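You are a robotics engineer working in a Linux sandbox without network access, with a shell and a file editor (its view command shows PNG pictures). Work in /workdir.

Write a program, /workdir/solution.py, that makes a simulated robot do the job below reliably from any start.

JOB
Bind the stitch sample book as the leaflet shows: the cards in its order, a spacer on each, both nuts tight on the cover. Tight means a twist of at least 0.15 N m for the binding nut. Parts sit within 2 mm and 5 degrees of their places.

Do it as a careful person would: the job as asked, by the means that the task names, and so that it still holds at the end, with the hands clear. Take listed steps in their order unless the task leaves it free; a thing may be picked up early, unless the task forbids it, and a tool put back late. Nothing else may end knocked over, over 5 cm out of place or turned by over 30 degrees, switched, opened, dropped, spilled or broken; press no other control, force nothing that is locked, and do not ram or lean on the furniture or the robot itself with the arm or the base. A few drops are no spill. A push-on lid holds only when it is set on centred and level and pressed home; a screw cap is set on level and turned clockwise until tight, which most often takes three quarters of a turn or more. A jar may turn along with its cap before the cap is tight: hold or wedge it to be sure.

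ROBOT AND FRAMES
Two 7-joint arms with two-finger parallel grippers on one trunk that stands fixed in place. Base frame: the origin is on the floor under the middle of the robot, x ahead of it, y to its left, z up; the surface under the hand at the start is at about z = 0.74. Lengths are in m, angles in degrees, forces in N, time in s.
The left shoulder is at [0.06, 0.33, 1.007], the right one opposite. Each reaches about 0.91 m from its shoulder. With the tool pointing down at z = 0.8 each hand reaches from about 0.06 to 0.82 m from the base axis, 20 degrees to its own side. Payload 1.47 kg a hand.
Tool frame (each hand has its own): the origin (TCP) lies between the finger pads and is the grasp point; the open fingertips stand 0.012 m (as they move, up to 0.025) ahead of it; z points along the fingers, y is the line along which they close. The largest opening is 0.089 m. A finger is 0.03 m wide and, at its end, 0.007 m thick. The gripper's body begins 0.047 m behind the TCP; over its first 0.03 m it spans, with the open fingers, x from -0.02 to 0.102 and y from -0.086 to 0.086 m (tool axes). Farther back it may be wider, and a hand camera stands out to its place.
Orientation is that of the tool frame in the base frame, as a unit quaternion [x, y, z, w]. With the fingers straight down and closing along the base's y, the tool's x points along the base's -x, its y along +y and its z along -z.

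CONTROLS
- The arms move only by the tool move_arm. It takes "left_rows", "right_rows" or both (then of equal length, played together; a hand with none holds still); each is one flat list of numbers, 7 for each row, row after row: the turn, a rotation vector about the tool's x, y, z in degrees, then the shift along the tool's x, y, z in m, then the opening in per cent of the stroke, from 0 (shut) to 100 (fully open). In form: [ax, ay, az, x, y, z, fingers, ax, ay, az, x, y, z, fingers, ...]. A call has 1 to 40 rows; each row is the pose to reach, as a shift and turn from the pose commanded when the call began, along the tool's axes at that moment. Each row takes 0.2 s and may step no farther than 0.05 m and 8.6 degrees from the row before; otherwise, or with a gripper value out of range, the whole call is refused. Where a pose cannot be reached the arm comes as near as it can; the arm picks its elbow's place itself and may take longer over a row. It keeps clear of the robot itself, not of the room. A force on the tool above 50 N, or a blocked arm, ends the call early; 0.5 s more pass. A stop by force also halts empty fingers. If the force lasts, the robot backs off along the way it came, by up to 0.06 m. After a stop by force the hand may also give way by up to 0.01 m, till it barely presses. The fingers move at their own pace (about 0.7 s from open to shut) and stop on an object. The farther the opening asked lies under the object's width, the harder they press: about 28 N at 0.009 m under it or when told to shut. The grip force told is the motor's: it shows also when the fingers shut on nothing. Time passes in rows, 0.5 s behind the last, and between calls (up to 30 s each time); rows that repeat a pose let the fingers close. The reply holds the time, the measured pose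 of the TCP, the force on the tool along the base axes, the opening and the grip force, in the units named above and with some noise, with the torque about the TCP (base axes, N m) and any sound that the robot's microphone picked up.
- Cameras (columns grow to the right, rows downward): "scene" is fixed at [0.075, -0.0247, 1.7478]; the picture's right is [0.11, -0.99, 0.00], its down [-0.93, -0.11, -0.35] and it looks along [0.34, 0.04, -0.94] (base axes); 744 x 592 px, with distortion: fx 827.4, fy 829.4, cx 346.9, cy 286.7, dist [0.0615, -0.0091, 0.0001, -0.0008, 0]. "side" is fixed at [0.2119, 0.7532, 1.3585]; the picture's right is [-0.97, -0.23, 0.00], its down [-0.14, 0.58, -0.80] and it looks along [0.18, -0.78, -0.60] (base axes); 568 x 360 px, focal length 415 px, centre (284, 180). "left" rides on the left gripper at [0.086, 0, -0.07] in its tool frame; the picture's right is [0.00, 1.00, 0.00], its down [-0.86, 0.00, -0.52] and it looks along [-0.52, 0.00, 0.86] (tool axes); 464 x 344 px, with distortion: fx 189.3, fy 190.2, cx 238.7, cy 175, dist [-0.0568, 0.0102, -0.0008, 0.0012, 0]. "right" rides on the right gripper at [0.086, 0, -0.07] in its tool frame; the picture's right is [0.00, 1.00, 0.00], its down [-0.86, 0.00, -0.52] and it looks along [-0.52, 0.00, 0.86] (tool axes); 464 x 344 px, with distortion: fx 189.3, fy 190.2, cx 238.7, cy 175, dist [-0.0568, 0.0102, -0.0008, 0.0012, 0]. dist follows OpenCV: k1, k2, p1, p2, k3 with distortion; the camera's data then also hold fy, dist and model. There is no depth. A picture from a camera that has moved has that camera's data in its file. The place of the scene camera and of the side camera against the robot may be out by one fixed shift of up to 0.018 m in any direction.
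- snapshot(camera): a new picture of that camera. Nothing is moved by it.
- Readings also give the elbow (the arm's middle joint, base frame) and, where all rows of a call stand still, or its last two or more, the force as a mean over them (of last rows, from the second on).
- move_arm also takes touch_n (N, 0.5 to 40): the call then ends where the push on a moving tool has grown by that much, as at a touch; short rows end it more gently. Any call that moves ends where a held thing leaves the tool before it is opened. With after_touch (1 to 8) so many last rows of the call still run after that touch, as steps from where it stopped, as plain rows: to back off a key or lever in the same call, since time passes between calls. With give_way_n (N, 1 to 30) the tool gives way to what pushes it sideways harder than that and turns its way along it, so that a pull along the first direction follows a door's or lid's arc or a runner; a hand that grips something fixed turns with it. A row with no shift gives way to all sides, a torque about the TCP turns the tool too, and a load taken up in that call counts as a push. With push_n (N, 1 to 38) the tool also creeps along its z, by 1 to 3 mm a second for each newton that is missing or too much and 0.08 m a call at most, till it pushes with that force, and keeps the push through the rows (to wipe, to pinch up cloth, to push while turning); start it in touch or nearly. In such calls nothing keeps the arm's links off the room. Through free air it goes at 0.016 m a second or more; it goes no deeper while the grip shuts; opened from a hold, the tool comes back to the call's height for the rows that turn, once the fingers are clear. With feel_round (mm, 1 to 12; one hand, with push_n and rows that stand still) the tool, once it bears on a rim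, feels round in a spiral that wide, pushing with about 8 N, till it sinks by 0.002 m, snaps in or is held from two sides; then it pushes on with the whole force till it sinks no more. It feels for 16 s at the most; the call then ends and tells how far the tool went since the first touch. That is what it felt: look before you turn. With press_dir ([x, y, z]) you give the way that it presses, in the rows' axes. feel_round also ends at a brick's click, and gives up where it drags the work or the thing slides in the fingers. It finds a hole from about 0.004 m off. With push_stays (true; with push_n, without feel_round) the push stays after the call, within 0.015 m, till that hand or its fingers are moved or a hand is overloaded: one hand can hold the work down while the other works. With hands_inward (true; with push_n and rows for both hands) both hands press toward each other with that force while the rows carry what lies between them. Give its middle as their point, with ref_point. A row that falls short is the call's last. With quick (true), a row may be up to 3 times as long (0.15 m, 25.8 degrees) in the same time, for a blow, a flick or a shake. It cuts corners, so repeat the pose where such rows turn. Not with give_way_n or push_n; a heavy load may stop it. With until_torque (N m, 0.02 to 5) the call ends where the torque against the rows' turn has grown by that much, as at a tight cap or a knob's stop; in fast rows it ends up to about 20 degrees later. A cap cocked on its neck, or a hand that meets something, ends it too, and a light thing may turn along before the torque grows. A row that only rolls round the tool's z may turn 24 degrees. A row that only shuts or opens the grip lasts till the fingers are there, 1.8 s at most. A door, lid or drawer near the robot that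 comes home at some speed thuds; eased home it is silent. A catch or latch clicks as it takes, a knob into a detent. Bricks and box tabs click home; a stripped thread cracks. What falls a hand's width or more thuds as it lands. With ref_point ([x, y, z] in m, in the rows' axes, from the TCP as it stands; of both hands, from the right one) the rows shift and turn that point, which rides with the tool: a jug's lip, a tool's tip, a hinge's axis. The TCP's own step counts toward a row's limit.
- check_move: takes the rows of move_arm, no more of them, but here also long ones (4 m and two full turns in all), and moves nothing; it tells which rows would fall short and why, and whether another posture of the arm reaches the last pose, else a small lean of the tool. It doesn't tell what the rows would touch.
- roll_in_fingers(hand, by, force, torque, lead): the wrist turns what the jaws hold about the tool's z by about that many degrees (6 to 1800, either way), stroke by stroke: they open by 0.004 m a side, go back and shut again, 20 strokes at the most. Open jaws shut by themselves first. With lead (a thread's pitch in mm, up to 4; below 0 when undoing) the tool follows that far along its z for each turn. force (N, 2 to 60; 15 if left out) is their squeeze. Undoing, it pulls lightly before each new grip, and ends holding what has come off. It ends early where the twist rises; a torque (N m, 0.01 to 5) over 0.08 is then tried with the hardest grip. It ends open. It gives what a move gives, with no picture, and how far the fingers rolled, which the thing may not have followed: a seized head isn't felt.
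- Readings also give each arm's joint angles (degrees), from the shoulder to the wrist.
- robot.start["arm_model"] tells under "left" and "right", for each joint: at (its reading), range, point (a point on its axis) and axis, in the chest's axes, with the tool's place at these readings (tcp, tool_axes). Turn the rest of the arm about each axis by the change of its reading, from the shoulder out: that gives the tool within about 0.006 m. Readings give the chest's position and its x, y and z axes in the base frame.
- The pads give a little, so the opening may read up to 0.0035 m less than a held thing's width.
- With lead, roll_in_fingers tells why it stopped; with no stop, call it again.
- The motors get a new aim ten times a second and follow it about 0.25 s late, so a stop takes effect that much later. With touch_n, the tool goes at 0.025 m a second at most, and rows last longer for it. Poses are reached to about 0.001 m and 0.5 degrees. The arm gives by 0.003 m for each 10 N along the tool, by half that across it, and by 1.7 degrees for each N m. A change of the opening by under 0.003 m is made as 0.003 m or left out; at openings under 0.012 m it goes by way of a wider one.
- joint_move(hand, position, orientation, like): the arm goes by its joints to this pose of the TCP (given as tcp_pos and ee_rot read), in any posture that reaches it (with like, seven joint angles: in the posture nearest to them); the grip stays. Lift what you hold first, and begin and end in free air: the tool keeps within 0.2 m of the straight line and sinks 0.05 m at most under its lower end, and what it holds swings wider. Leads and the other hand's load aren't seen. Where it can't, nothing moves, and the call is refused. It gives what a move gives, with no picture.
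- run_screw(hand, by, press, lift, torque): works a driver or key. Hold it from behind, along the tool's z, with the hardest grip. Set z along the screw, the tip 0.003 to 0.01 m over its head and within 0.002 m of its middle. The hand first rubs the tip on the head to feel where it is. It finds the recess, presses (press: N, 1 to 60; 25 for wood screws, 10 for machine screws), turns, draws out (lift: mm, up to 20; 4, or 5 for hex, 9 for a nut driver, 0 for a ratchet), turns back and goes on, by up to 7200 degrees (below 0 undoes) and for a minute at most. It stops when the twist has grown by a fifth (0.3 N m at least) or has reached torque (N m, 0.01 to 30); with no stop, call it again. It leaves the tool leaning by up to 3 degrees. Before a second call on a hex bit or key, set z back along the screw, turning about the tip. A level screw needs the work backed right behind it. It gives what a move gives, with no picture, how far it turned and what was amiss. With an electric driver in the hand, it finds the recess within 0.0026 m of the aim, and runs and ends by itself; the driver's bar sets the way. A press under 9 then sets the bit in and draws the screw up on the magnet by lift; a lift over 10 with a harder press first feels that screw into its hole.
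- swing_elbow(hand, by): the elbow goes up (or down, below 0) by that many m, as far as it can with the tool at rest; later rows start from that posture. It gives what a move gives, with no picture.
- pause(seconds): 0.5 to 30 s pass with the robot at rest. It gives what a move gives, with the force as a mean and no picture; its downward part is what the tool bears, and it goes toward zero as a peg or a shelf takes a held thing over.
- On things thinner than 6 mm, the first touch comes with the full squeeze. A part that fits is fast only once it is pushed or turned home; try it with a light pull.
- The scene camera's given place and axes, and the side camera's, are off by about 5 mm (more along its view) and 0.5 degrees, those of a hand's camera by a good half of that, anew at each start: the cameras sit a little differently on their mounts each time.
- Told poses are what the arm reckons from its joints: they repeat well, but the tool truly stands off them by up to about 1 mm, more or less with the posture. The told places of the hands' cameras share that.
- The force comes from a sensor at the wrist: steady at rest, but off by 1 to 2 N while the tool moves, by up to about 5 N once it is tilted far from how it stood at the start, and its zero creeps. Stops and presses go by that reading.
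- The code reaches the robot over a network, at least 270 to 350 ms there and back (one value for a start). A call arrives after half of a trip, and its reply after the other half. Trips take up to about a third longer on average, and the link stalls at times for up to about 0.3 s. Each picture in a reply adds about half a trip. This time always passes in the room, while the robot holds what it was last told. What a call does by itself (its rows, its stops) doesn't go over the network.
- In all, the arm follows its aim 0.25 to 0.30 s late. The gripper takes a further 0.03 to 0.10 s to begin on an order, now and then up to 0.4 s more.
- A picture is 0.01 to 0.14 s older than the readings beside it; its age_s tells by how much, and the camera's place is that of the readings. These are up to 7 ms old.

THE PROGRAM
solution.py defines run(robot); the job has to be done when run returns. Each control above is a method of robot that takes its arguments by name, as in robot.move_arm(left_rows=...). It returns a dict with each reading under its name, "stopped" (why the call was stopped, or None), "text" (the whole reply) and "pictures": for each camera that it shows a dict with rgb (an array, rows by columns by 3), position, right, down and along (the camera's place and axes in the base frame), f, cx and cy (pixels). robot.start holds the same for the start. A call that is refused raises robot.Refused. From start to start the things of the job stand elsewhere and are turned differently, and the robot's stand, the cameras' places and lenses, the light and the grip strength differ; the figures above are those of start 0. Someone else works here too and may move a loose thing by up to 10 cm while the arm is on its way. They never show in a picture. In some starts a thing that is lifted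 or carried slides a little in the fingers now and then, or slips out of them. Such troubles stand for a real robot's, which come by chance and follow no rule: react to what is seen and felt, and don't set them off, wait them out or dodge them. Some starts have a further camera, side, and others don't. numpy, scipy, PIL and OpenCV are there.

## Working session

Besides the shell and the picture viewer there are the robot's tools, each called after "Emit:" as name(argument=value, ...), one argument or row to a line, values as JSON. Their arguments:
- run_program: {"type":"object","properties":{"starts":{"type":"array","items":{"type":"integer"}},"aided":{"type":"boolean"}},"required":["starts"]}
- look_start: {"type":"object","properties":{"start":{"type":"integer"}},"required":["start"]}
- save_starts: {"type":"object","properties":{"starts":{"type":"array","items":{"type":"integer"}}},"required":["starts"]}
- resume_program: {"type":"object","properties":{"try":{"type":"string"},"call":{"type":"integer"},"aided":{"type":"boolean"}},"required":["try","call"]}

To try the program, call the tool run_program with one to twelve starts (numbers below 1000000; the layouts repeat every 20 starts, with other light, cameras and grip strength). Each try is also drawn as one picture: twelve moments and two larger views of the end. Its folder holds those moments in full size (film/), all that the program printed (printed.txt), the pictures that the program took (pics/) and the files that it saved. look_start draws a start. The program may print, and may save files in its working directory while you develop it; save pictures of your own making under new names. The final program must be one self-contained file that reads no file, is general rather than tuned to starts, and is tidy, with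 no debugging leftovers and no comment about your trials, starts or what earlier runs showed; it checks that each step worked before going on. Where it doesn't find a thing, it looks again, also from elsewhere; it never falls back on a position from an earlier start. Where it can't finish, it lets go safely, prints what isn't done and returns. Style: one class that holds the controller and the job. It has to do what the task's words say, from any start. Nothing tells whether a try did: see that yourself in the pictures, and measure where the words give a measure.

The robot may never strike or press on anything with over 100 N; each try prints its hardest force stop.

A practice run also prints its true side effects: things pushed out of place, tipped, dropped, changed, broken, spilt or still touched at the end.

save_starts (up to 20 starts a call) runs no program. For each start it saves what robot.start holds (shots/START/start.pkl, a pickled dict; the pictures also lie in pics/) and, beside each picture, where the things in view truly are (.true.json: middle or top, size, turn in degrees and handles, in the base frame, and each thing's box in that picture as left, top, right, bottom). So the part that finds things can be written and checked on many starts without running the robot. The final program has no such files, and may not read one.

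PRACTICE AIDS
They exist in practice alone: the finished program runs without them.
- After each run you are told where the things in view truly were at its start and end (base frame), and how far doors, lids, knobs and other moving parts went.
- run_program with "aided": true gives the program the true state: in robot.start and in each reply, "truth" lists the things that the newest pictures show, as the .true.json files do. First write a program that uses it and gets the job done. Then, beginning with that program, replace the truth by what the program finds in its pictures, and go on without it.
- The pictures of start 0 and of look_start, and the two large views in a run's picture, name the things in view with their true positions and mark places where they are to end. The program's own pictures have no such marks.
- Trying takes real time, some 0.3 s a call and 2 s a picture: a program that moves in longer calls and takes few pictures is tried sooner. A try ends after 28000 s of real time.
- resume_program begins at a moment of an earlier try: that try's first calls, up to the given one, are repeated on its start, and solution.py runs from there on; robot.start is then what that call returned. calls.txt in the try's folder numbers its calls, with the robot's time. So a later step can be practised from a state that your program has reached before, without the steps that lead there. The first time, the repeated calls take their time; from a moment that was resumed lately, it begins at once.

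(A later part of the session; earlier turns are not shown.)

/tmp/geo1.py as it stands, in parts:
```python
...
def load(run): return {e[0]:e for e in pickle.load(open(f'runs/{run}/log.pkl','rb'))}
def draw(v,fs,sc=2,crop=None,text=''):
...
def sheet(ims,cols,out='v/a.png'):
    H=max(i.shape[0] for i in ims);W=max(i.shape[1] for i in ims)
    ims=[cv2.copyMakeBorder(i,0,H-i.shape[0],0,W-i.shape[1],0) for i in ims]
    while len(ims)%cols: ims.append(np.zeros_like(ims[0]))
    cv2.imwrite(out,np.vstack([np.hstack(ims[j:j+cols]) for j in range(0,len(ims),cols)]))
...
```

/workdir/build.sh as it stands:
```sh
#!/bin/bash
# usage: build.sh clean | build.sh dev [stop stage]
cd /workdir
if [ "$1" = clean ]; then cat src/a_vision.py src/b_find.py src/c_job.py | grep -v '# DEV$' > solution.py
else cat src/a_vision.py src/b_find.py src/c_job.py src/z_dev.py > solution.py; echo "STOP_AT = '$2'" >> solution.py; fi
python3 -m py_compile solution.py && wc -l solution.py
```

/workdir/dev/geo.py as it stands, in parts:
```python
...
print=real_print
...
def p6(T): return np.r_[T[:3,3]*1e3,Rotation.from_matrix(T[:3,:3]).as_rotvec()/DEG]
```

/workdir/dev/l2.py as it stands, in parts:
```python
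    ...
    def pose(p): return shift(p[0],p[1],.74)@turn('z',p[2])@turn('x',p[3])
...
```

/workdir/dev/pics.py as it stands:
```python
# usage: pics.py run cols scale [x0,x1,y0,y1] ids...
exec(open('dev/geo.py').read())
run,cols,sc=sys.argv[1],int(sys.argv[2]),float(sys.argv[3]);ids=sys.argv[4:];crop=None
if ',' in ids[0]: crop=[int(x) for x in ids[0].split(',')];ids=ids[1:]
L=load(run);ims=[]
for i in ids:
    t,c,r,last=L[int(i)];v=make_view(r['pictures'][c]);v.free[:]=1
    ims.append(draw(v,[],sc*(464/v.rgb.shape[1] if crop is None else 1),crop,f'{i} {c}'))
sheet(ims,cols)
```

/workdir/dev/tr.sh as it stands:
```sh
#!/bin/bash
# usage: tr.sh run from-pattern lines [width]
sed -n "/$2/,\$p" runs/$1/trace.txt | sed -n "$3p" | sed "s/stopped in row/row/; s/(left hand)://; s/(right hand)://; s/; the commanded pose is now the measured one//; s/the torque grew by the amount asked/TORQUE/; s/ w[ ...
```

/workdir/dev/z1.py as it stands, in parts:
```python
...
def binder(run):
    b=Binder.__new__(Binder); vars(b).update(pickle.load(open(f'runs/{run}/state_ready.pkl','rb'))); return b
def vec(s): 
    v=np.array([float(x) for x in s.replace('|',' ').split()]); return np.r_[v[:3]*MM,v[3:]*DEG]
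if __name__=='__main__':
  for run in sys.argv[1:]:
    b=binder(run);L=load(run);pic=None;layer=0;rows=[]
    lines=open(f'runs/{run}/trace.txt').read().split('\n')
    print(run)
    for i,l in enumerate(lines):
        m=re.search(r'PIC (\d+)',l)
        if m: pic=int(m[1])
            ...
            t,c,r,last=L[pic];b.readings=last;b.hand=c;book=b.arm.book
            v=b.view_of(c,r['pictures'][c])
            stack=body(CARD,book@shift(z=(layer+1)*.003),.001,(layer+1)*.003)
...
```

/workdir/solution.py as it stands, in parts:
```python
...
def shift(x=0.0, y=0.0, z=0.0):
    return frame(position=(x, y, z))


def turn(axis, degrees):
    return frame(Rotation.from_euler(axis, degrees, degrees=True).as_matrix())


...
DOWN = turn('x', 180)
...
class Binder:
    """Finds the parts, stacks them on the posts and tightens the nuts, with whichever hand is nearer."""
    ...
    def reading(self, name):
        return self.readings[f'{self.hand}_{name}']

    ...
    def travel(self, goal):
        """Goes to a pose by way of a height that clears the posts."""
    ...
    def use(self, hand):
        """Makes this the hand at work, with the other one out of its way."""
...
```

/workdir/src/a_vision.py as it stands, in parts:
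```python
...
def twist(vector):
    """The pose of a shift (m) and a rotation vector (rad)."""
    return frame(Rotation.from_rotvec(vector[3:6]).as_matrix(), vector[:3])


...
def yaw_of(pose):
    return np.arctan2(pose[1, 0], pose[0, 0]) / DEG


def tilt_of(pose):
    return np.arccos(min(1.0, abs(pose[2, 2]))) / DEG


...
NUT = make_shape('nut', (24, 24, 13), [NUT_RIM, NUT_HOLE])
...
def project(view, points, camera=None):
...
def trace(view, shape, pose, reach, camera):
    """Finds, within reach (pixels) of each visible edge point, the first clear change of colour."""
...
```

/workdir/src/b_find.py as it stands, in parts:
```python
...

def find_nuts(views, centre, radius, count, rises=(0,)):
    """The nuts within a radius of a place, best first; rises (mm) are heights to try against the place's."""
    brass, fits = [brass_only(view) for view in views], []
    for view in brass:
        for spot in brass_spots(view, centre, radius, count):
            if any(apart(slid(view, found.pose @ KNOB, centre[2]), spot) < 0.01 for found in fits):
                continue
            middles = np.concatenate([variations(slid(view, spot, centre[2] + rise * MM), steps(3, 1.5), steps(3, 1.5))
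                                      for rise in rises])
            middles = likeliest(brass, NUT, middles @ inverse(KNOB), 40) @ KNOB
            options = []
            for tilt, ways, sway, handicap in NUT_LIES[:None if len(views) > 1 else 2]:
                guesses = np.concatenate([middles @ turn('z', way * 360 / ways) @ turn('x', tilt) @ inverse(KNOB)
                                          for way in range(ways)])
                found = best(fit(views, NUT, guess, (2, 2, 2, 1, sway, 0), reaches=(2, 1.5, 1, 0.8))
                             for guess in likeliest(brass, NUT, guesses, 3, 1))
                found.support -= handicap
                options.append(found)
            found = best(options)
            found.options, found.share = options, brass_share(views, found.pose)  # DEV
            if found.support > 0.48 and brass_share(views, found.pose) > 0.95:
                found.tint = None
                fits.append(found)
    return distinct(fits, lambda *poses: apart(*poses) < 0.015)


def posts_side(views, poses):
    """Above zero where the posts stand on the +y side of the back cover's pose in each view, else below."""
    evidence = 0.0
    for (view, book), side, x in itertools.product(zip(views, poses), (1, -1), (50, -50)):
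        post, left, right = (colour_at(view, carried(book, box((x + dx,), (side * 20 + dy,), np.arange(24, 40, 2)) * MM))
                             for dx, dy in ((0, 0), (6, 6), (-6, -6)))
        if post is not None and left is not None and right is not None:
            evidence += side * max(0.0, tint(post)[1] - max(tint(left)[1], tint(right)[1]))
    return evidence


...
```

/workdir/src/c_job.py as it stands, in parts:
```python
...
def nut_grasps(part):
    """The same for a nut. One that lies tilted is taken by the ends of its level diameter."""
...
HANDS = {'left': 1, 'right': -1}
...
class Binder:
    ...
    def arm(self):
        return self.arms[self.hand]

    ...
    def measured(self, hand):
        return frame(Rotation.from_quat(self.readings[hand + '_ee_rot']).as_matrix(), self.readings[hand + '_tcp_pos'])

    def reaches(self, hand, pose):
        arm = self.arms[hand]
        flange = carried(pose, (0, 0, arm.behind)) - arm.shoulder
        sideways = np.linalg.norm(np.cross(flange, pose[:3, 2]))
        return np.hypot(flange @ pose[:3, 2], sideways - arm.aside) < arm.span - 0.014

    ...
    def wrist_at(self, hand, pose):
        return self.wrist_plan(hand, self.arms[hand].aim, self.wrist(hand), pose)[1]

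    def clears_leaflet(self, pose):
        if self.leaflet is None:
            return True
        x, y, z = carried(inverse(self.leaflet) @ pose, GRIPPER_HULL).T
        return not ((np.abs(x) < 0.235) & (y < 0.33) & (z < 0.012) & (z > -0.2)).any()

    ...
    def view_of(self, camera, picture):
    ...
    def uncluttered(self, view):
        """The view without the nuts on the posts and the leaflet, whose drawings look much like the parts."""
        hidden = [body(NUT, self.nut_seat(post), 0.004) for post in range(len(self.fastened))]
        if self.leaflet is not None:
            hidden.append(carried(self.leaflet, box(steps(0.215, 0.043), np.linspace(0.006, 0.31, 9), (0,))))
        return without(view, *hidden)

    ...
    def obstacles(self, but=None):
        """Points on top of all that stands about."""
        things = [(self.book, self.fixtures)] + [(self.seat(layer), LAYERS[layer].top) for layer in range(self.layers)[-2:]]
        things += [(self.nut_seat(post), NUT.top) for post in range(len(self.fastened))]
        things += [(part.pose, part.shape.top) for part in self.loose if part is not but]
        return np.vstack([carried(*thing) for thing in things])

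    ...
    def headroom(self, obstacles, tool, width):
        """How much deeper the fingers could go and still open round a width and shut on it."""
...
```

View /workdir/runs/014_start9/film.png

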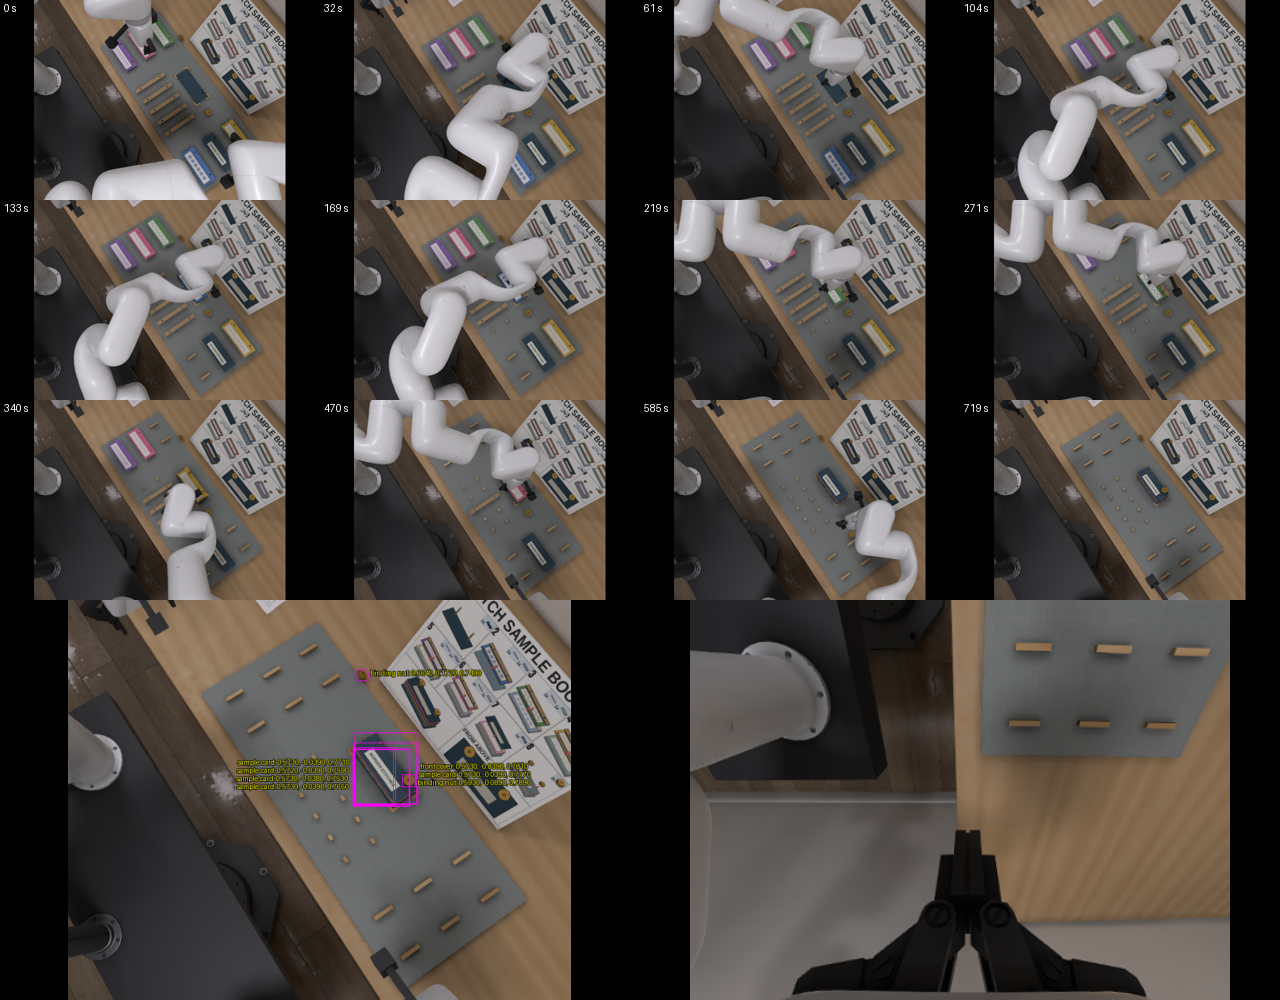

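```bash
cd /workdir; cat > dev/q1.py <<'E'
exec(open('dev/z1.py').read().split("if __name__")[0])
b=binder('014_start9');L=load('014_start9');b.readings=L[61][3];b.hand='left';b.arm.aim=b.measured('left');b.book=b.arm.book;b.layers=11;b.fastened=[0];b.loose=[]
part=SimpleNamespace(shape=NUT,pose=twist(vec('668.3 171.7 753.8 | 35.25 34.87 103.28')),stray=True,tint=None)
print(part.pose[:3,2])
ob=b.obstacles(part)
for g in nut_grasps(part):
    print('%4.0f %3.0f'%(yaw_of(g.pose),tilt_of(g.pose)),[ (b.reaches(h,g.pose),round(b.wrist_at(h,g.pose))) for h in HANDS],b.clears_leaflet(g.pose),round(1e3*b.headroom(ob,g.pose,g.width),1))
E
python3 dev/q1.py
```

```text
[0.67 0.11 0.73]
   9   0 [(np.True_, -21), (np.False_, 83)] False 1.1
   9  12 [(np.True_, -22), (np.False_, 83)] False -2.0
   9  12 [(np.True_, -21), (np.False_, 82)] False 4.0
   9  24 [(np.True_, -22), (np.True_, 83)] False -4.8
   9  24 [(np.False_, -21), (np.False_, 82)] False 1.2
  24   0 [(np.True_, -36), (np.False_, 68)] False 1.1
  24  12 [(np.True_, -37), (np.False_, 68)] False -2.0
  24  12 [(np.True_, -36), (np.False_, 67)] False 4.0
  24  24 [(np.True_, -37), (np.True_, 68)] False -4.8
  24  24 [(np.False_, -36), (np.False_, 67)] False 1.2
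  -6   0 [(np.True_, -6), (np.False_, 98)] False 1.1
  -6  12 [(np.True_, -6), (np.False_, 98)] False -2.0
  -6  12 [(np.True_, -6), (np.False_, 97)] False 4.0
  -6  24 [(np.True_, -7), (np.False_, 98)] False -4.8
  -6  24 [(np.False_, -6), (np.False_, 97)] False 1.2
-171   0 [(np.True_, 159), (np.False_, -97)] False 1.1
-171  12 [(np.True_, 159), (np.False_, -98)] False 4.0
-171  12 [(np.True_, 158), (np.False_, -97)] False -2.0
-171  24 [(np.False_, 159), (np.False_, -98)] False 1.2
-171  24 [(np.True_, 158), (np.True_, -97)] False -4.8
 174   0 [(np.True_, 174), (np.False_, -82)] False 1.1
 174  12 [(np.True_, 174), (np.False_, -83)] False 4.0
 174  12 [(np.True_, 174), (np.False_, -82)] False -2.0
 174  24 [(np.False_, 174), (np.False_, -83)] False 1.2
 174  24 [(np.True_, 173), (np.False_, -82)] False -4.8
-156   0 [(np.True_, 144), (np.False_, -112)] False 1.1
-156  12 [(np.True_, 144), (np.False_, -113)] False 4.0
-156  12 [(np.True_, 143), (np.False_, -112)] False -2.0
-156  24 [(np.False_, 144), (np.False_, -113)] False 1.2
-156  24 [(np.True_, 143), (np.True_, -112)] False -4.8
```

```bash
cd /workdir; for s in 0 2 18; do echo "== $s"; grep -v "^   #" runs/014_start$s/trace.txt | sed -n '/^pressed 8/,$p' | grep -v "^stroke" | cut -c1-150 | head -60; done
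```

```text
== 0
pressed 8 0 -1.2
survey spacer 1 ((0.91 [380.0 10.3 758.6 | 0.01 -0.10 0.01] 0))
plan (left True False 0.3005 False False True [-0.0 0.0 20.5 | -0.00 0.00 0.00])
held spacer 0.76 [0.1 -0.9 -0.1 | 0.00 0.10 -0.16] [530.2 10.5 809.8 | -0.08 0.07 -90.16]
jig 0.63 [-0.1 -0.1 0.0 | 0.00 0.00 -0.01]
held spacer 0.86 [0.1 -0.1 0.1 | -0.00 -0.10 0.08] [542.5 10.1 788.9 | -0.15 0.01 -90.03]
pressed 9 0.028 -1.2
pressed 9 -0.028 -1.5
survey front cover 1 ()
survey nut 1 ()
survey spacer 3 ((0.8 [542.8 10.0 780.7 | 1.07 1.23 90.23] 1))
plan (left True True -2.181 False True True [-0.0 0.6 22.8 | 0.16 -2.30 -179.98])
pressed 9 0.028 -1.4
pressed 9 -0.028 -1.5
survey front cover 1 ()
survey nut 1 ()
survey spacer 3 ((0.82 [542.7 9.9 780.5 | 2.00 2.11 90.19] 3))
plan (left True True -1.752 False True True [12.0 1.1 22.6 | 0.10 -4.11 -179.95])
pressed 9 0.028 -1.3
pressed 9 -0.028 -1.4
survey front cover 1 ((0.87 [448.9 -273.7 759.7 | -0.11 -0.33 -89.91] 0))
plan (right True False 0.2347 False False True [0.0 0.0 17.1 | -0.00 -0.00 180.00])
held front cover 0.93 [0.5 -0.6 0.5 | 0.06 -0.31 0.06] [510.6 10.2 809.8 | -0.28 -0.15 -89.85]
jig 0.85 [-0.1 0.7 0.0 | 0.00 0.00 0.47]
held front cover 0.78 [-0.3 -0.0 0.3 | 0.12 0.06 0.00] [523.6 11.9 788.7 | 0.17 0.24 -89.39]
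pressed 10 0.028 -0.1
pressed 10 -0.028 -0.2
STAGE stacked 576.4 1211 273
survey nut 3 ((0.65 [603.9 234.9 760.7 | -0.15 0.08 0.00] 0))
plan (left True True -0.6341 True False True [-0.0 -0.1 17.9 | 0.18 0.03 -75.00])
aside [-120.0 40.0 10.0 | -0.08 0.06 74.89]
survey nut 3 ((0.57 [563.5 130.9 761.9 | -0.10 -0.01 0.00] 0))
plan (left True False 0.3397 False False True [-0.0 -0.0 17.9 | -0.00 0.00 -60.00])
hole 10.313435
nut [-0.1 -0.5 0.0 | -0.00 0.00 -0.00]
hole 10.225857
nut [-0.1 0.1 -0.0 | 0.00 0.00 -0.00]
post [0.3 -0.0 0.0 | 0.00 0.00 0.00]
hole 9.988678
nut [-0.1 0.0 0.0 | 0.00 0.00 0.00]
nut height -0.7 True
survey nut 3 ((0.67 [335.3 -133.4 760.1 | 0.23 0.02 0.00] 0))
plan (right True False 0.1617 False False True [0.0 0.0 17.9 | -0.00 -0.00 75.00])
hole 10.520852
nut [-0.0 0.2 0.0 | -0.00 0.00 0.00]
hole 10.142242
nut [-0.0 0.0 0.0 | -0.00 0.00 0.00]
post [0.9 0.6 0.0 | 0.00 0.00 0.00]
hole 10.623323
nut [-0.1 0.0 0.0 | -0.00 -0.00 -0.00]
nut height 0.6 True
The book is bound and both nuts are tight.
wall 2192.8188581466675 epoch 1798138706.9428344
== 2
pressed 8 0 -0.5
survey spacer 1 ((0.79 [430.1 -90.2 758.0 | -0.01 0.03 -0.11] 0))
plan (left True False 0.385 False False True [0.0 -0.0 20.5 | -0.00 -0.00 -0.00])
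held spacer 0.66 [-0.1 0.3 0.3 | 0.01 0.10 -0.14] [581.0 -90.6 809.4 | 0.02 0.27 -90.27]
jig 0.59 [-0.3 0.0 0.0 | 0.00 0.00 0.00]
held spacer 0.74 [0.3 -0.2 0.5 | -0.00 -0.44 0.10] [592.5 -90.8 788.6 | -0.32 -0.06 -90.18]
pressed 9 0.028 -0.9
pressed 9 -0.028 -0.7
survey front cover 1 ((0.9 [498.1 -374.6 758.7 | -0.11 -0.04 -90.31] 0))
plan (right True False 0.2794 False False True [0.0 0.0 17.1 | -0.00 0.00 -180.00])
held front cover 0.9 [-0.4 -0.0 0.3 | 0.09 -0.31 -0.18] [560.6 -89.3 810.0 | -0.29 -0.10 -90.53]
jig 0.48 [-0.1 0.0 0.0 | 0.00 0.00 0.01]
held front cover 0.91 [0.1 -0.0 0.0 | 0.04 0.07 -0.02] [572.7 -89.5 788.8 | 0.21 0.15 -90.07]
pressed 10 0.028 -0.9
pressed 10 -0.028 -0.7
STAGE stacked 579.2 1074 285
survey nut 1 ((0.93 [404.0 -246.5 759.5 | -0.01 0.02 0.00] 0) (0.68 [675.3 128.4 758.2 | 32.49 33.34 85.77] 42))
survey card 1 ()
survey nut 3 ((0.51 [669.6 115.8 754.1 | 35.62 26.67 65.17] 42))
plan (left True True -0.2564 True False True [-0.7 14.6 12.3 | -28.28 -38.65 -97.22])
aside [-141.1 41.9 14.5 | 13.02 -26.31 -167.63]
survey card 1 ()
survey nut 3 ((0.58 [612.3 49.9 760.9 | -0.04 -0.11 0.00] 0))
plan (right False False 0.5242 False False True [0.0 0.0 17.9 | -0.00 -0.00 75.00])
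survey card 1 ()
survey nut 3 ((0.77 [398.1 -256.9 760.1 | 0.13 -0.05 0.00] 0))
plan (right True False 0.166 False False True [0.0 0.0 17.9 | -0.00 -0.00 60.00])
hole 10.671325
nut [0.4 0.4 0.0 | 0.00 0.00 0.00]
hole 9.777406
nut [-0.1 0.0 0.0 | -0.00 -0.00 0.00]
post [1.2 0.2 0.0 | 0.00 0.00 0.00]
hole 10.715502
nut [-0.0 -0.0 -0.0 | 0.00 0.00 0.00]
nut height 1.735e-15 True
survey card 1 ()
survey nut 3 ((0.56 [612.3 50.5 760.9 | 0.03 -0.09 0.00] 0))
plan (right True False 0.462 False False True [0.0 -0.0 17.9 | -0.00 -0.00 60.00])
hole 10.857885
nut [0.3 0.3 0.0 | -0.00 -0.00 0.00]
hole 10.561804
nut [0.0 0.1 -0.0 | -0.00 0.00 -0.00]
post [0.7 0.4 0.0 | 0.00 0.00 0.00]
hole 10.60235
nut [-0.3 0.1 0.0 | 0.00 0.00 0.00]
nut height 1.735e-15 True
The book is bound and both nuts are tight.
wall 2033.2512514591217 epoch 1798138708.8788571
== 18
pressed 8 0 -1.1
survey spacer 1 ((0.95 [480.0 9.5 758.3 | 0.00 0.01 -0.41] 0))
plan (left True False 0.3401 False False True [0.0 0.0 20.5 | -0.00 -0.00 0.00])
held spacer 0.85 [-0.1 0.5 -0.2 | 0.01 0.32 -0.36] [630.8 9.1 809.9 | 0.54 0.20 -90.47]
jig 0.5 [-0.0 -0.0 0.0 | 0.00 0.00 -0.01]
held spacer 0.96 [0.2 -0.1 0.3 | 0.00 0.03 0.07] [642.7 8.8 788.8 | 0.17 -0.04 -89.88]
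pressed 9 0.028 -1.3
pressed 9 -0.028 -1
survey front cover 1 ((0.88 [548.7 -274.6 758.6 | -0.07 0.17 -90.33] 0))
plan (right True False 0.3319 False False True [0.0 0.0 17.1 | -0.00 0.00 -180.00])
held front cover 0.77 [-0.0 1.2 0.1 | -0.26 0.11 -0.34] [611.5 11.2 810.5 | -0.08 0.41 -89.92]
jig 0.69 [0.8 1.5 0.0 | 0.00 0.00 0.05]
held front cover 0.76 [0.2 0.0 0.0 | -0.08 0.08 0.02] [624.3 10.8 789.0 | 0.33 0.25 -89.46]
pressed 10 0.028 1.1
pressed 10 0.028 -1
pressed 10 -0.028 26.1
pressed 10 -0.028 -1.2
STAGE stacked 541.9 1138 256
survey nut 3 ()
plan (right False False 0.7783 False False True [0.0 0.0 17.9 | -0.00 -0.00 75.00])
survey nut 1 ((0.85 [688.1 -176.6 760.2 | 0.01 0.01 0.00] 0))
survey nut 1 ((0.48 [715.9 33.0 758.8 | 35.97 29.55 83.97] 42))
survey nut 3 ()
plan (right False False 0.6868 False False True [0.0 0.0 17.9 | -0.00 -0.00 15.00])
survey nut 1 ((0.83 [688.1 -176.6 760.2 | 0.01 0.01 0.00] 0))
survey nut 1 ((0.89 [678.7 -160.1 760.6 | 0.01 -0.00 0.00] 0))
survey nut 1 ()
survey nut 1 ((0.9 [688.0 -176.7 760.2 | 0.00 -0.00 0.00] 0) (0.58 [727.5 18.8 758.7 | 35.83 26.59 65.08] 42))
survey nut 3 ((0.67 [718.4 31.0 753.9 | 32.00 32.65 67.51] 43))
plan (right False True 0.4583 True True True [-3.5 19.7 10.0 | -47.55 39.86 91.44])
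survey nut 3 ()
plan (right False False 0.686 False False True [0.0 0.0 17.9 | -0.00 -0.00 15.00])
survey nut 1 ((0.82 [687.9 -176.6 760.3 | 0.01 -0.01 0.00] 0))
survey nut 1 ((0.83 [679.2 -160.3 760.2 | 0.00 0.02 0.00] 0))
survey nut 1 ()
survey nut 1 ((0.88 [687.9 -176.7 760.3 | 0.00 -0.02 0.00] 0) (0.62 [727.4 19.0 758.7 | 35.11 27.76 65.56] 42))
survey nut 3 ()
plan (right False False 0.7894 False False True [0.0 0.0 17.9 | -0.00 -0.00 30.00])
survey nut 1 ((0.78 [688.0 -176.6 760.2 | 0.01 0.02 0.00] 0))
survey nut 1 ()
survey nut 1 ((0.87 [678.9 -160.0 760.3 | -0.01 0.00 0.00] 0))
survey nut 1 ((0.88 [687.9 -176.7 760.3 | 0.00 -0.02 0.00] 0) (0.61 [727.5 19.0 758.7 | 35.90 26.49 65.04] 42))
survey nut 3 ((0.49 [718.8 32.6 755.1 | 30.49 35.84 86.79] 42))
plan (right True True -0.0009675 True False True [-1.3 18.8 9.5 | -44.26 41.32 86.10])
survey nut 3 ((0.68 [680.0 -161.1 761.4 | -0.06 -0.16 0.00] 0))
plan (right True False 0.4325 False False True [0.0 0.0 17.9 | -0.00 -0.00 15.00])
hole 9.089654
nut [-1.5 -1.3 -0.0 | -0.00 -0.00 -0.00]
hole 8.723983
nut [0.0 -0.1 -0.0 | -0.00 -0.00 0.00]
post [0.5 0.7 0.0 | 0.00 0.00 0.00]
hole 9.329057
nut [-0.2 -0.0 0.0 | 0.00 -0.00 -0.00]
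nut height -0.2 True
survey nut 3 ()
plan None
survey nut 1 ()
survey nut 1 ()
survey nut 1 ()
survey nut 1 ((0.74 [727.5 19.2 758.7 | 34.89 28.08 65.69] 42))
```

```bash
cd /workdir; dev/tr.sh 014_start18 "^pressed 10 0.028 -1" 1,24 150; echo ...; grep -n "survey nut 3" -B6 runs/014_start18/trace.txt | grep -E "PIC|survey nut 3" | cut -c1-100 | awk '{printf "%s ", ($3=="PIC"? $4 : "\n" $0 "\n")}' | tail -40
```

```text
pressed 10 0.028 -1
 #249 t528 r n5 (0.6483 -0.0174 0.8371) y90 j-38 e[0.2 -0.2 -0.1 | 0.00 -0.16 -0.13] F(-0.1 0 0) Tz0.00 g0.0/22 
 #250 t529 r n4 (0.6491 0.0022 0.8369) y90 j-34 e[-36.2 0.7 0.1 | -0.08 0.24 0.11] F(0.2 -0.5 0.2) Tz0.00 g0.0/21 ASTRAY ['right hand out of reach, ap
 #251 t530 r n5 (0.6481 0.003 0.8371) y90 j-34 e[-35.4 -0.3 -0.1 | -0.08 0.08 0.11] F(-0.3 0 0.2) Tz-0.01 g0.0/22 ASTRAY ['right hand out of reach, ap
 #252 t531 r n9 (0.6481 0.004 0.8356) y90 j-34 e[-34.4 -0.3 -24.3 | -0.08 0.08 0.11] F(-0.1 -0.2 0.3) Tz0.00 g0.0/21 t4 ASTRAY ['right hand out of rea
 #253 t533 r n23 (0.6486 0.0049 0.8334) y90 j-33 e[-33.5 0.2 -28.1 | -0.08 0.08 0.60] F(0 0.2 0.3) Tz0.00 g0.0/21 t4 ASTRAY ['right hand out of reach,
pressed 10 -0.028 26.1
 #254 t536 r n14 (0.6491 0.0051 0.8323) y90 j-33 e[0.2 0.5 -0.1 | -0.00 0.00 -0.00] F(-0.1 0 0.2) Tz0.00 g0.0/22 
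 #255 t540 r n14 (0.6486 0.0055 0.8061) y90 j-33 e[0.6 -0.0 -0.8 | -0.00 0.00 -0.00] F(0 -0.1 3.1) Tz0.01 g0.0/22 t5 
pressed 10 -0.028 -1.2
 #256 t542 r n5 (0.6484 0.005 0.8367) y90 j-33 e[0.1 -0.2 0.3 | -0.00 0.00 -0.00] F(-0.2 0.1 0.2) Tz-0.01 g0.0/21 
STAGE stacked 541.9 1138 256
 #257 t546 r n16 (0.3197 -0.3909 1.008) y90 j-37 e[-0.9 -0.3 1.7 | -0.08 0.24 -0.08] F(-0.1 -0.4 0.2) Tz0.01 g0.0/21 
 #258 t550 l n16 (0.6974 0.0393 0.85) y162 j175 e[0.0 -0.5 -0.0 | -0.23 0.04 -0.00] F(0.9 0.6 -0.2) Tz0.01 g88.8/0 
 #259 PIC 41 left
 #260 t552 l n4 (0.6752 0.0012 0.85) y162 j172 e[0.3 -0.8 -0.0 | -0.23 0.04 0.11] F(0.7 0 -0.1) Tz-0.01 g88.8/0 
 #261 PIC 42 left
 #262 t554 l n4 (0.7124 0.0674 0.8502) y162 j176 e[0.3 -0.6 -0.2 | 0.24 0.08 -0.14] F(0.6 0.1 -0.1) Tz-0.01 g88.8/0 
 #263 PIC 43 left
survey nut 3 ()
plan (right False False 0.7783 False False True [0.0 0.0 17.9 | -0.00 -0.00 75.00])
 #264 PIC 44 scene
survey nut 1 ((0.85 [688.1 -176.6 760.2 | 0.01 0.01 0.00] 0))
 #265 t561 l n18 (0.5637 0.1981 0.9459) y-90 j89 e[-0.1 0.1 -0.1 | -0.10 0.10 0.15] F(0.5 0.1 0.3) Tz-0.04 g88.8/0 
...
41 42 43 
357:survey nut 3 ()
 46 47 48 
371:survey nut 3 ()
 53 54 55 
391:survey nut 3 ((0.67 [718.4 31.0 753.9 | 32.00 32.65 67.51] 43))
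 56 57 58 
400:survey nut 3 ()
 63 64 65 
420:survey nut 3 ()
 70 71 72 
440:survey nut 3 ((0.49 [718.8 32.6 755.1 | 30.49 35.84 86.79] 42))
 73 74 75 
452:survey nut 3 ((0.68 [680.0 -161.1 761.4 | -0.06 -0.16 0.00] 0))
 79 80 81 
511:survey nut 3 ()
 86 87 88 
531:survey nut 3 ((0.48 [719.8 30.2 751.9 | 37.93 27.56 82.92] 43))
 89 90 91 
551:survey nut 3 ((0.67 [664.2 122.0 761.6 | 0.13 0.06 0.00] 0))
 
```

```bash
cd /workdir; grep -h "out of reach" runs/014_*/trace.txt | sed 's/.*ASTRAY//' | cut -c1-200 | sort | uniq -c | sort -rn | head; grep -c ASTRAY runs/014_*/trace.txt; python3 dev/pics.py 014_start18 3 1 41 42 43 46 47 48 56 57 58
```

```text
      1 Stopped because a nut lies out of reach. Not done: the second nut, trying the first nut again.
      1   ['right hand out of reach, approached as far as the arm can: row 6 (row 6: the arm is stretched; short by 0.004 m and 3.0 degrees)']
      1   ['right hand out of reach, approached as far as the arm can: row 6 (row 6: the arm is stretched; short by 0.003 m and 7.0 degrees)']
      1   ['right hand out of reach, approached as far as the arm can: row 3 (row 3: the arm is stretched; short by 0.003 m and 7.0 degrees)']
      1   ['right hand out of reach, approached as far as the arm can: row 3 (row 3: joint 1 at its end (1 is at the shoulder); short by 0.004 m and 0.0 degrees)']
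      1   ['right hand out of reach, approached as far as the arm can: row 2 (row 2: joint 1 at its end (1 is at the shoulder); short by 0.036 m and 0.0 degrees)']
      1   ['right hand out of reach, approached as far as the arm can: row 10 (row 10: the arm is stretched; short by 0.004 m and 6.0 degrees)']
      1   ['right hand out of reach, approached as far as the arm can: row 1 (row 1: the arm is stretched; short by 0.003 m and 4.0 degrees)']
      1   ['right hand out of reach, approached as far as the arm can: row 1 (row 1: joint 1 at its end (1 is at the shoulder); short by 0.007 m and 0.0 degrees)']
      1   ['right hand out of reach, approached as far as the arm can: row 1 (row 1: joint 1 at its end (1 is at the shoulder); short by 0.003 m and 0.0 degrees)']
runs/014_start0/trace.txt:0
runs/014_start14/trace.txt:0
runs/014_start17/trace.txt:1
runs/014_start18/trace.txt:9
runs/014_start2/trace.txt:0
runs/014_start3/trace.txt:0
runs/014_start5/trace.txt:0
runs/014_start9/trace.txt:0
```

View /workdir/v/a.png

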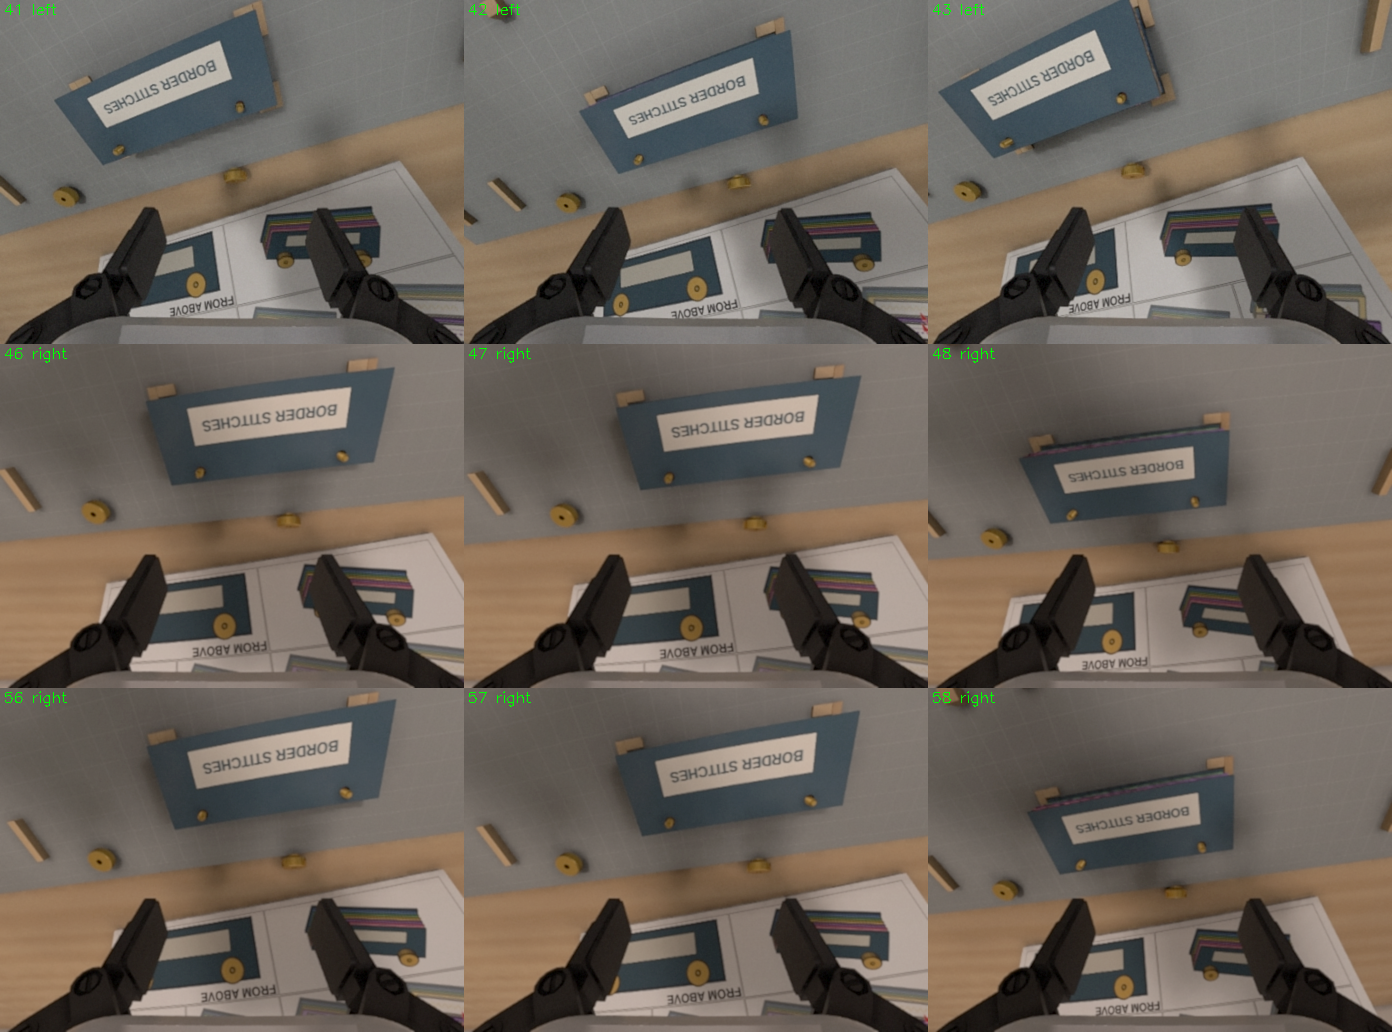

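```bash
cd /workdir; cat > dev/q2.py <<'E'
exec(open('dev/z1.py').read().split("if __name__")[0])
import glob
def triples(run):
    lines=open(f'runs/{run}/trace.txt').read().split('\n');pics=[]
    for l in lines:
        m=re.search(r'PIC (\d+)',l)
        if m: pics.append(int(m[1]))
        if l.startswith('survey nut 3'): yield pics[-3:],l
def views_of(b,L,ids):
    out=[]
    for i in ids:
        t,c,r,last=L[i];b.readings=last;b.hand=c;b.book=b.arm.book;out.append(b.uncluttered(b.view_of(c,r['pictures'][c])))
    return out
if __name__=='__main__':
  run=sys.argv[1];b=binder(run);L=load(run);place=(float(sys.argv[2]),float(sys.argv[3]));ims=[]
  src=open('src/b_find.py').read()
  exec(src[src.index('def find_nuts'):src.index('def posts_side')].replace('> 0.48','> 0.2').replace('> 0.95','> 0.3'))
  for ids,l in triples(run):
    vs=views_of(b,L,ids)
    fs=find_nuts(vs,(*place,b.book[2,3]+.006),.05,4,range(-9,43,3))
    print(ids,[(p6(f.pose)[:3],f.pose[:3,2],[round(o.support,2) for o in f.options],round(f.share,2)) for f in fs])
    for v in vs:
        px=project(v,np.array([*place,.75])).astype(int)
        ims.append(draw(v,fs,4,(px[0]-22,px[0]+22,px[1]-18,px[1]+18),str(ids[0])))
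  sheet(ims,6)
E
python3 dev/q2.py 014_start18 0.716 0.032
```

```text
[41, 42, 43] [(array([717.75,  31.09, 757.83]), array([-0.,  0.,  1.]), [0.33, 0.33, 0.3, 0.14], np.float32(0.6))]
[46, 47, 48] [(array([719.09,  32.97, 756.31]), array([0.66, 0.16, 0.73]), [0.29, 0.32, 0.27, 0.08], np.float32(0.81))]
[53, 54, 55] [(array([718.62,  31.05, 754.38]), array([ 0.67, -0.06,  0.74]), [0.34, 0.65, 0.24, 0.25], np.float32(1.0))]
[56, 57, 58] [(array([721.55,  34.45, 752.58]), array([0.67, 0.07, 0.74]), [0.28, 0.29, 0.25, 0.13], np.float32(0.93))]
[63, 64, 65] [(array([719.91,  30.21, 752.11]), array([ 0.67, -0.04,  0.74]), [0.33, 0.34, 0.28, 0.17], np.float32(1.0))]
[70, 71, 72] [(array([718.96,  32.24, 755.16]), array([0.7 , 0.01, 0.71]), [0.43, 0.53, 0.38, 0.22], np.float32(1.0))]
[73, 74, 75] [(array([719.  ,  33.42, 755.8 ]), array([ 0.67, -0.03,  0.74]), [0.27, 0.39, 0.3, 0.02], np.float32(1.0))]
[79, 80, 81] [(array([720.02,  33.14, 755.43]), array([0.67, 0.11, 0.74]), [0.29, 0.39, 0.31, 0.13], np.float32(0.84))]
[86, 87, 88] [(array([719.7 ,  29.82, 752.39]), array([ 0.64, -0.21,  0.74]), [0.36, 0.45, 0.32, 0.13], np.float32(0.99))]
[89, 90, 91] []
```

View /workdir/v/a.png

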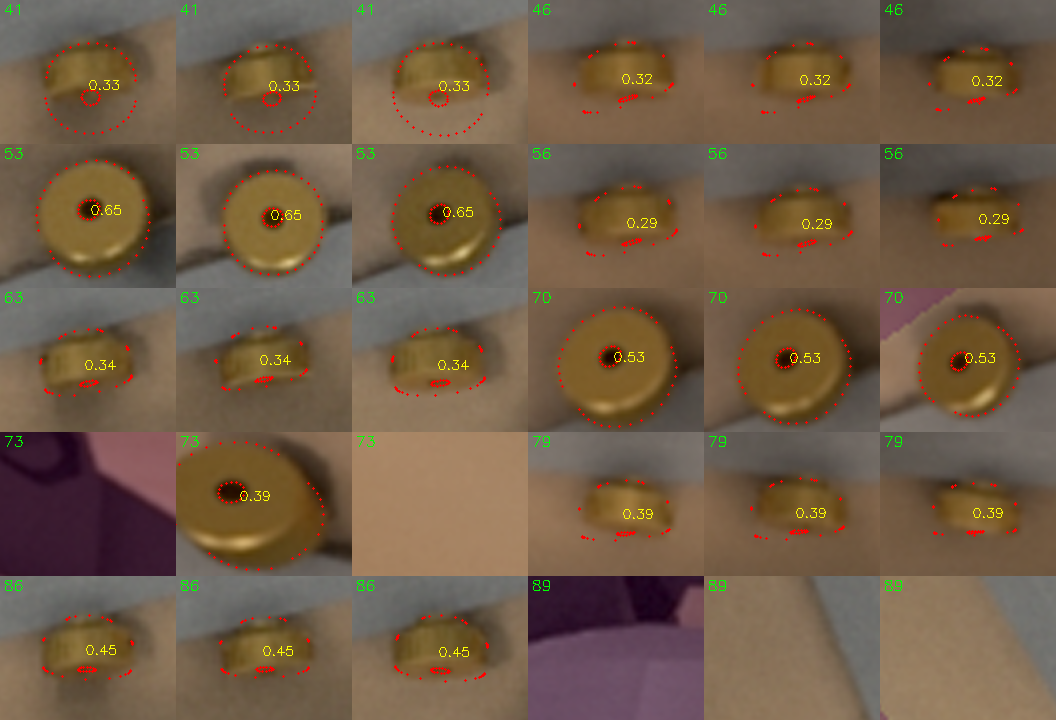

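```bash
cd /workdir; cat > exp/p1.py <<'E'

def make(robot):
    b = Binder(robot)
    return SimpleNamespace(run=lambda: experiment(b))

def show(b, tag):
    print('EXP', tag, b.hand[0], 't%.1f' % b.readings['clock'], np.round(b.reading('tcp_pos'), 3), np.round(b.reading('joint angles')).astype(int), np.round(b.reading('elbow'), 2), (b.readings['stopped'] or '')[:30])

def jm(b, pose, like=None):
    k = {} if like is None else dict(like=list(map(float, like)))
    try:
        b.readings = b.robot.joint_move(hand=b.hand, position=pose[:3, 3].tolist(), orientation=Rotation.from_matrix(pose[:3, :3]).as_quat().tolist(), **k)
        b.arm.aim = b.measured(b.hand)
        show(b, 'jm ok')
        return True
    except b.robot.Refused as e:
        print('EXP refused', str(e)[:120])

def experiment(b):
    for hand, s in HANDS.items():
        b.use(hand)
        hover = shift(0.60, 0.03 * s, 0.90) @ turn('z', -90 * s) @ DOWN
        b.travel(hover); show(b, 'hover')
        canon = np.array(b.reading('joint angles'))
        for near in ((0.45, 0.345), (0.40, 0.28), (0.30, 0.2), (0.35, 0.40)):
            b.travel(shift(near[0], near[1] * s, 0.84) @ turn('z', -90 * s) @ DOWN); show(b, 'near')
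            b.travel(hover); show(b, 'back')
            if np.abs(np.array(b.reading('joint angles')) - canon)[:3].max() > 70:
                if not jm(b, hover, canon):
                    mid = shift(0.46, 0.25 * s, 0.98) @ turn('z', -90 * s) @ DOWN
                    b.travel(mid); show(b, 'mid')
                    jm(b, mid, canon)
                    b.travel(hover); show(b, 'back2')
E
./build.sh dev ''; cat exp/p1.py >> solution.py
```

```text
1699 solution.py
```

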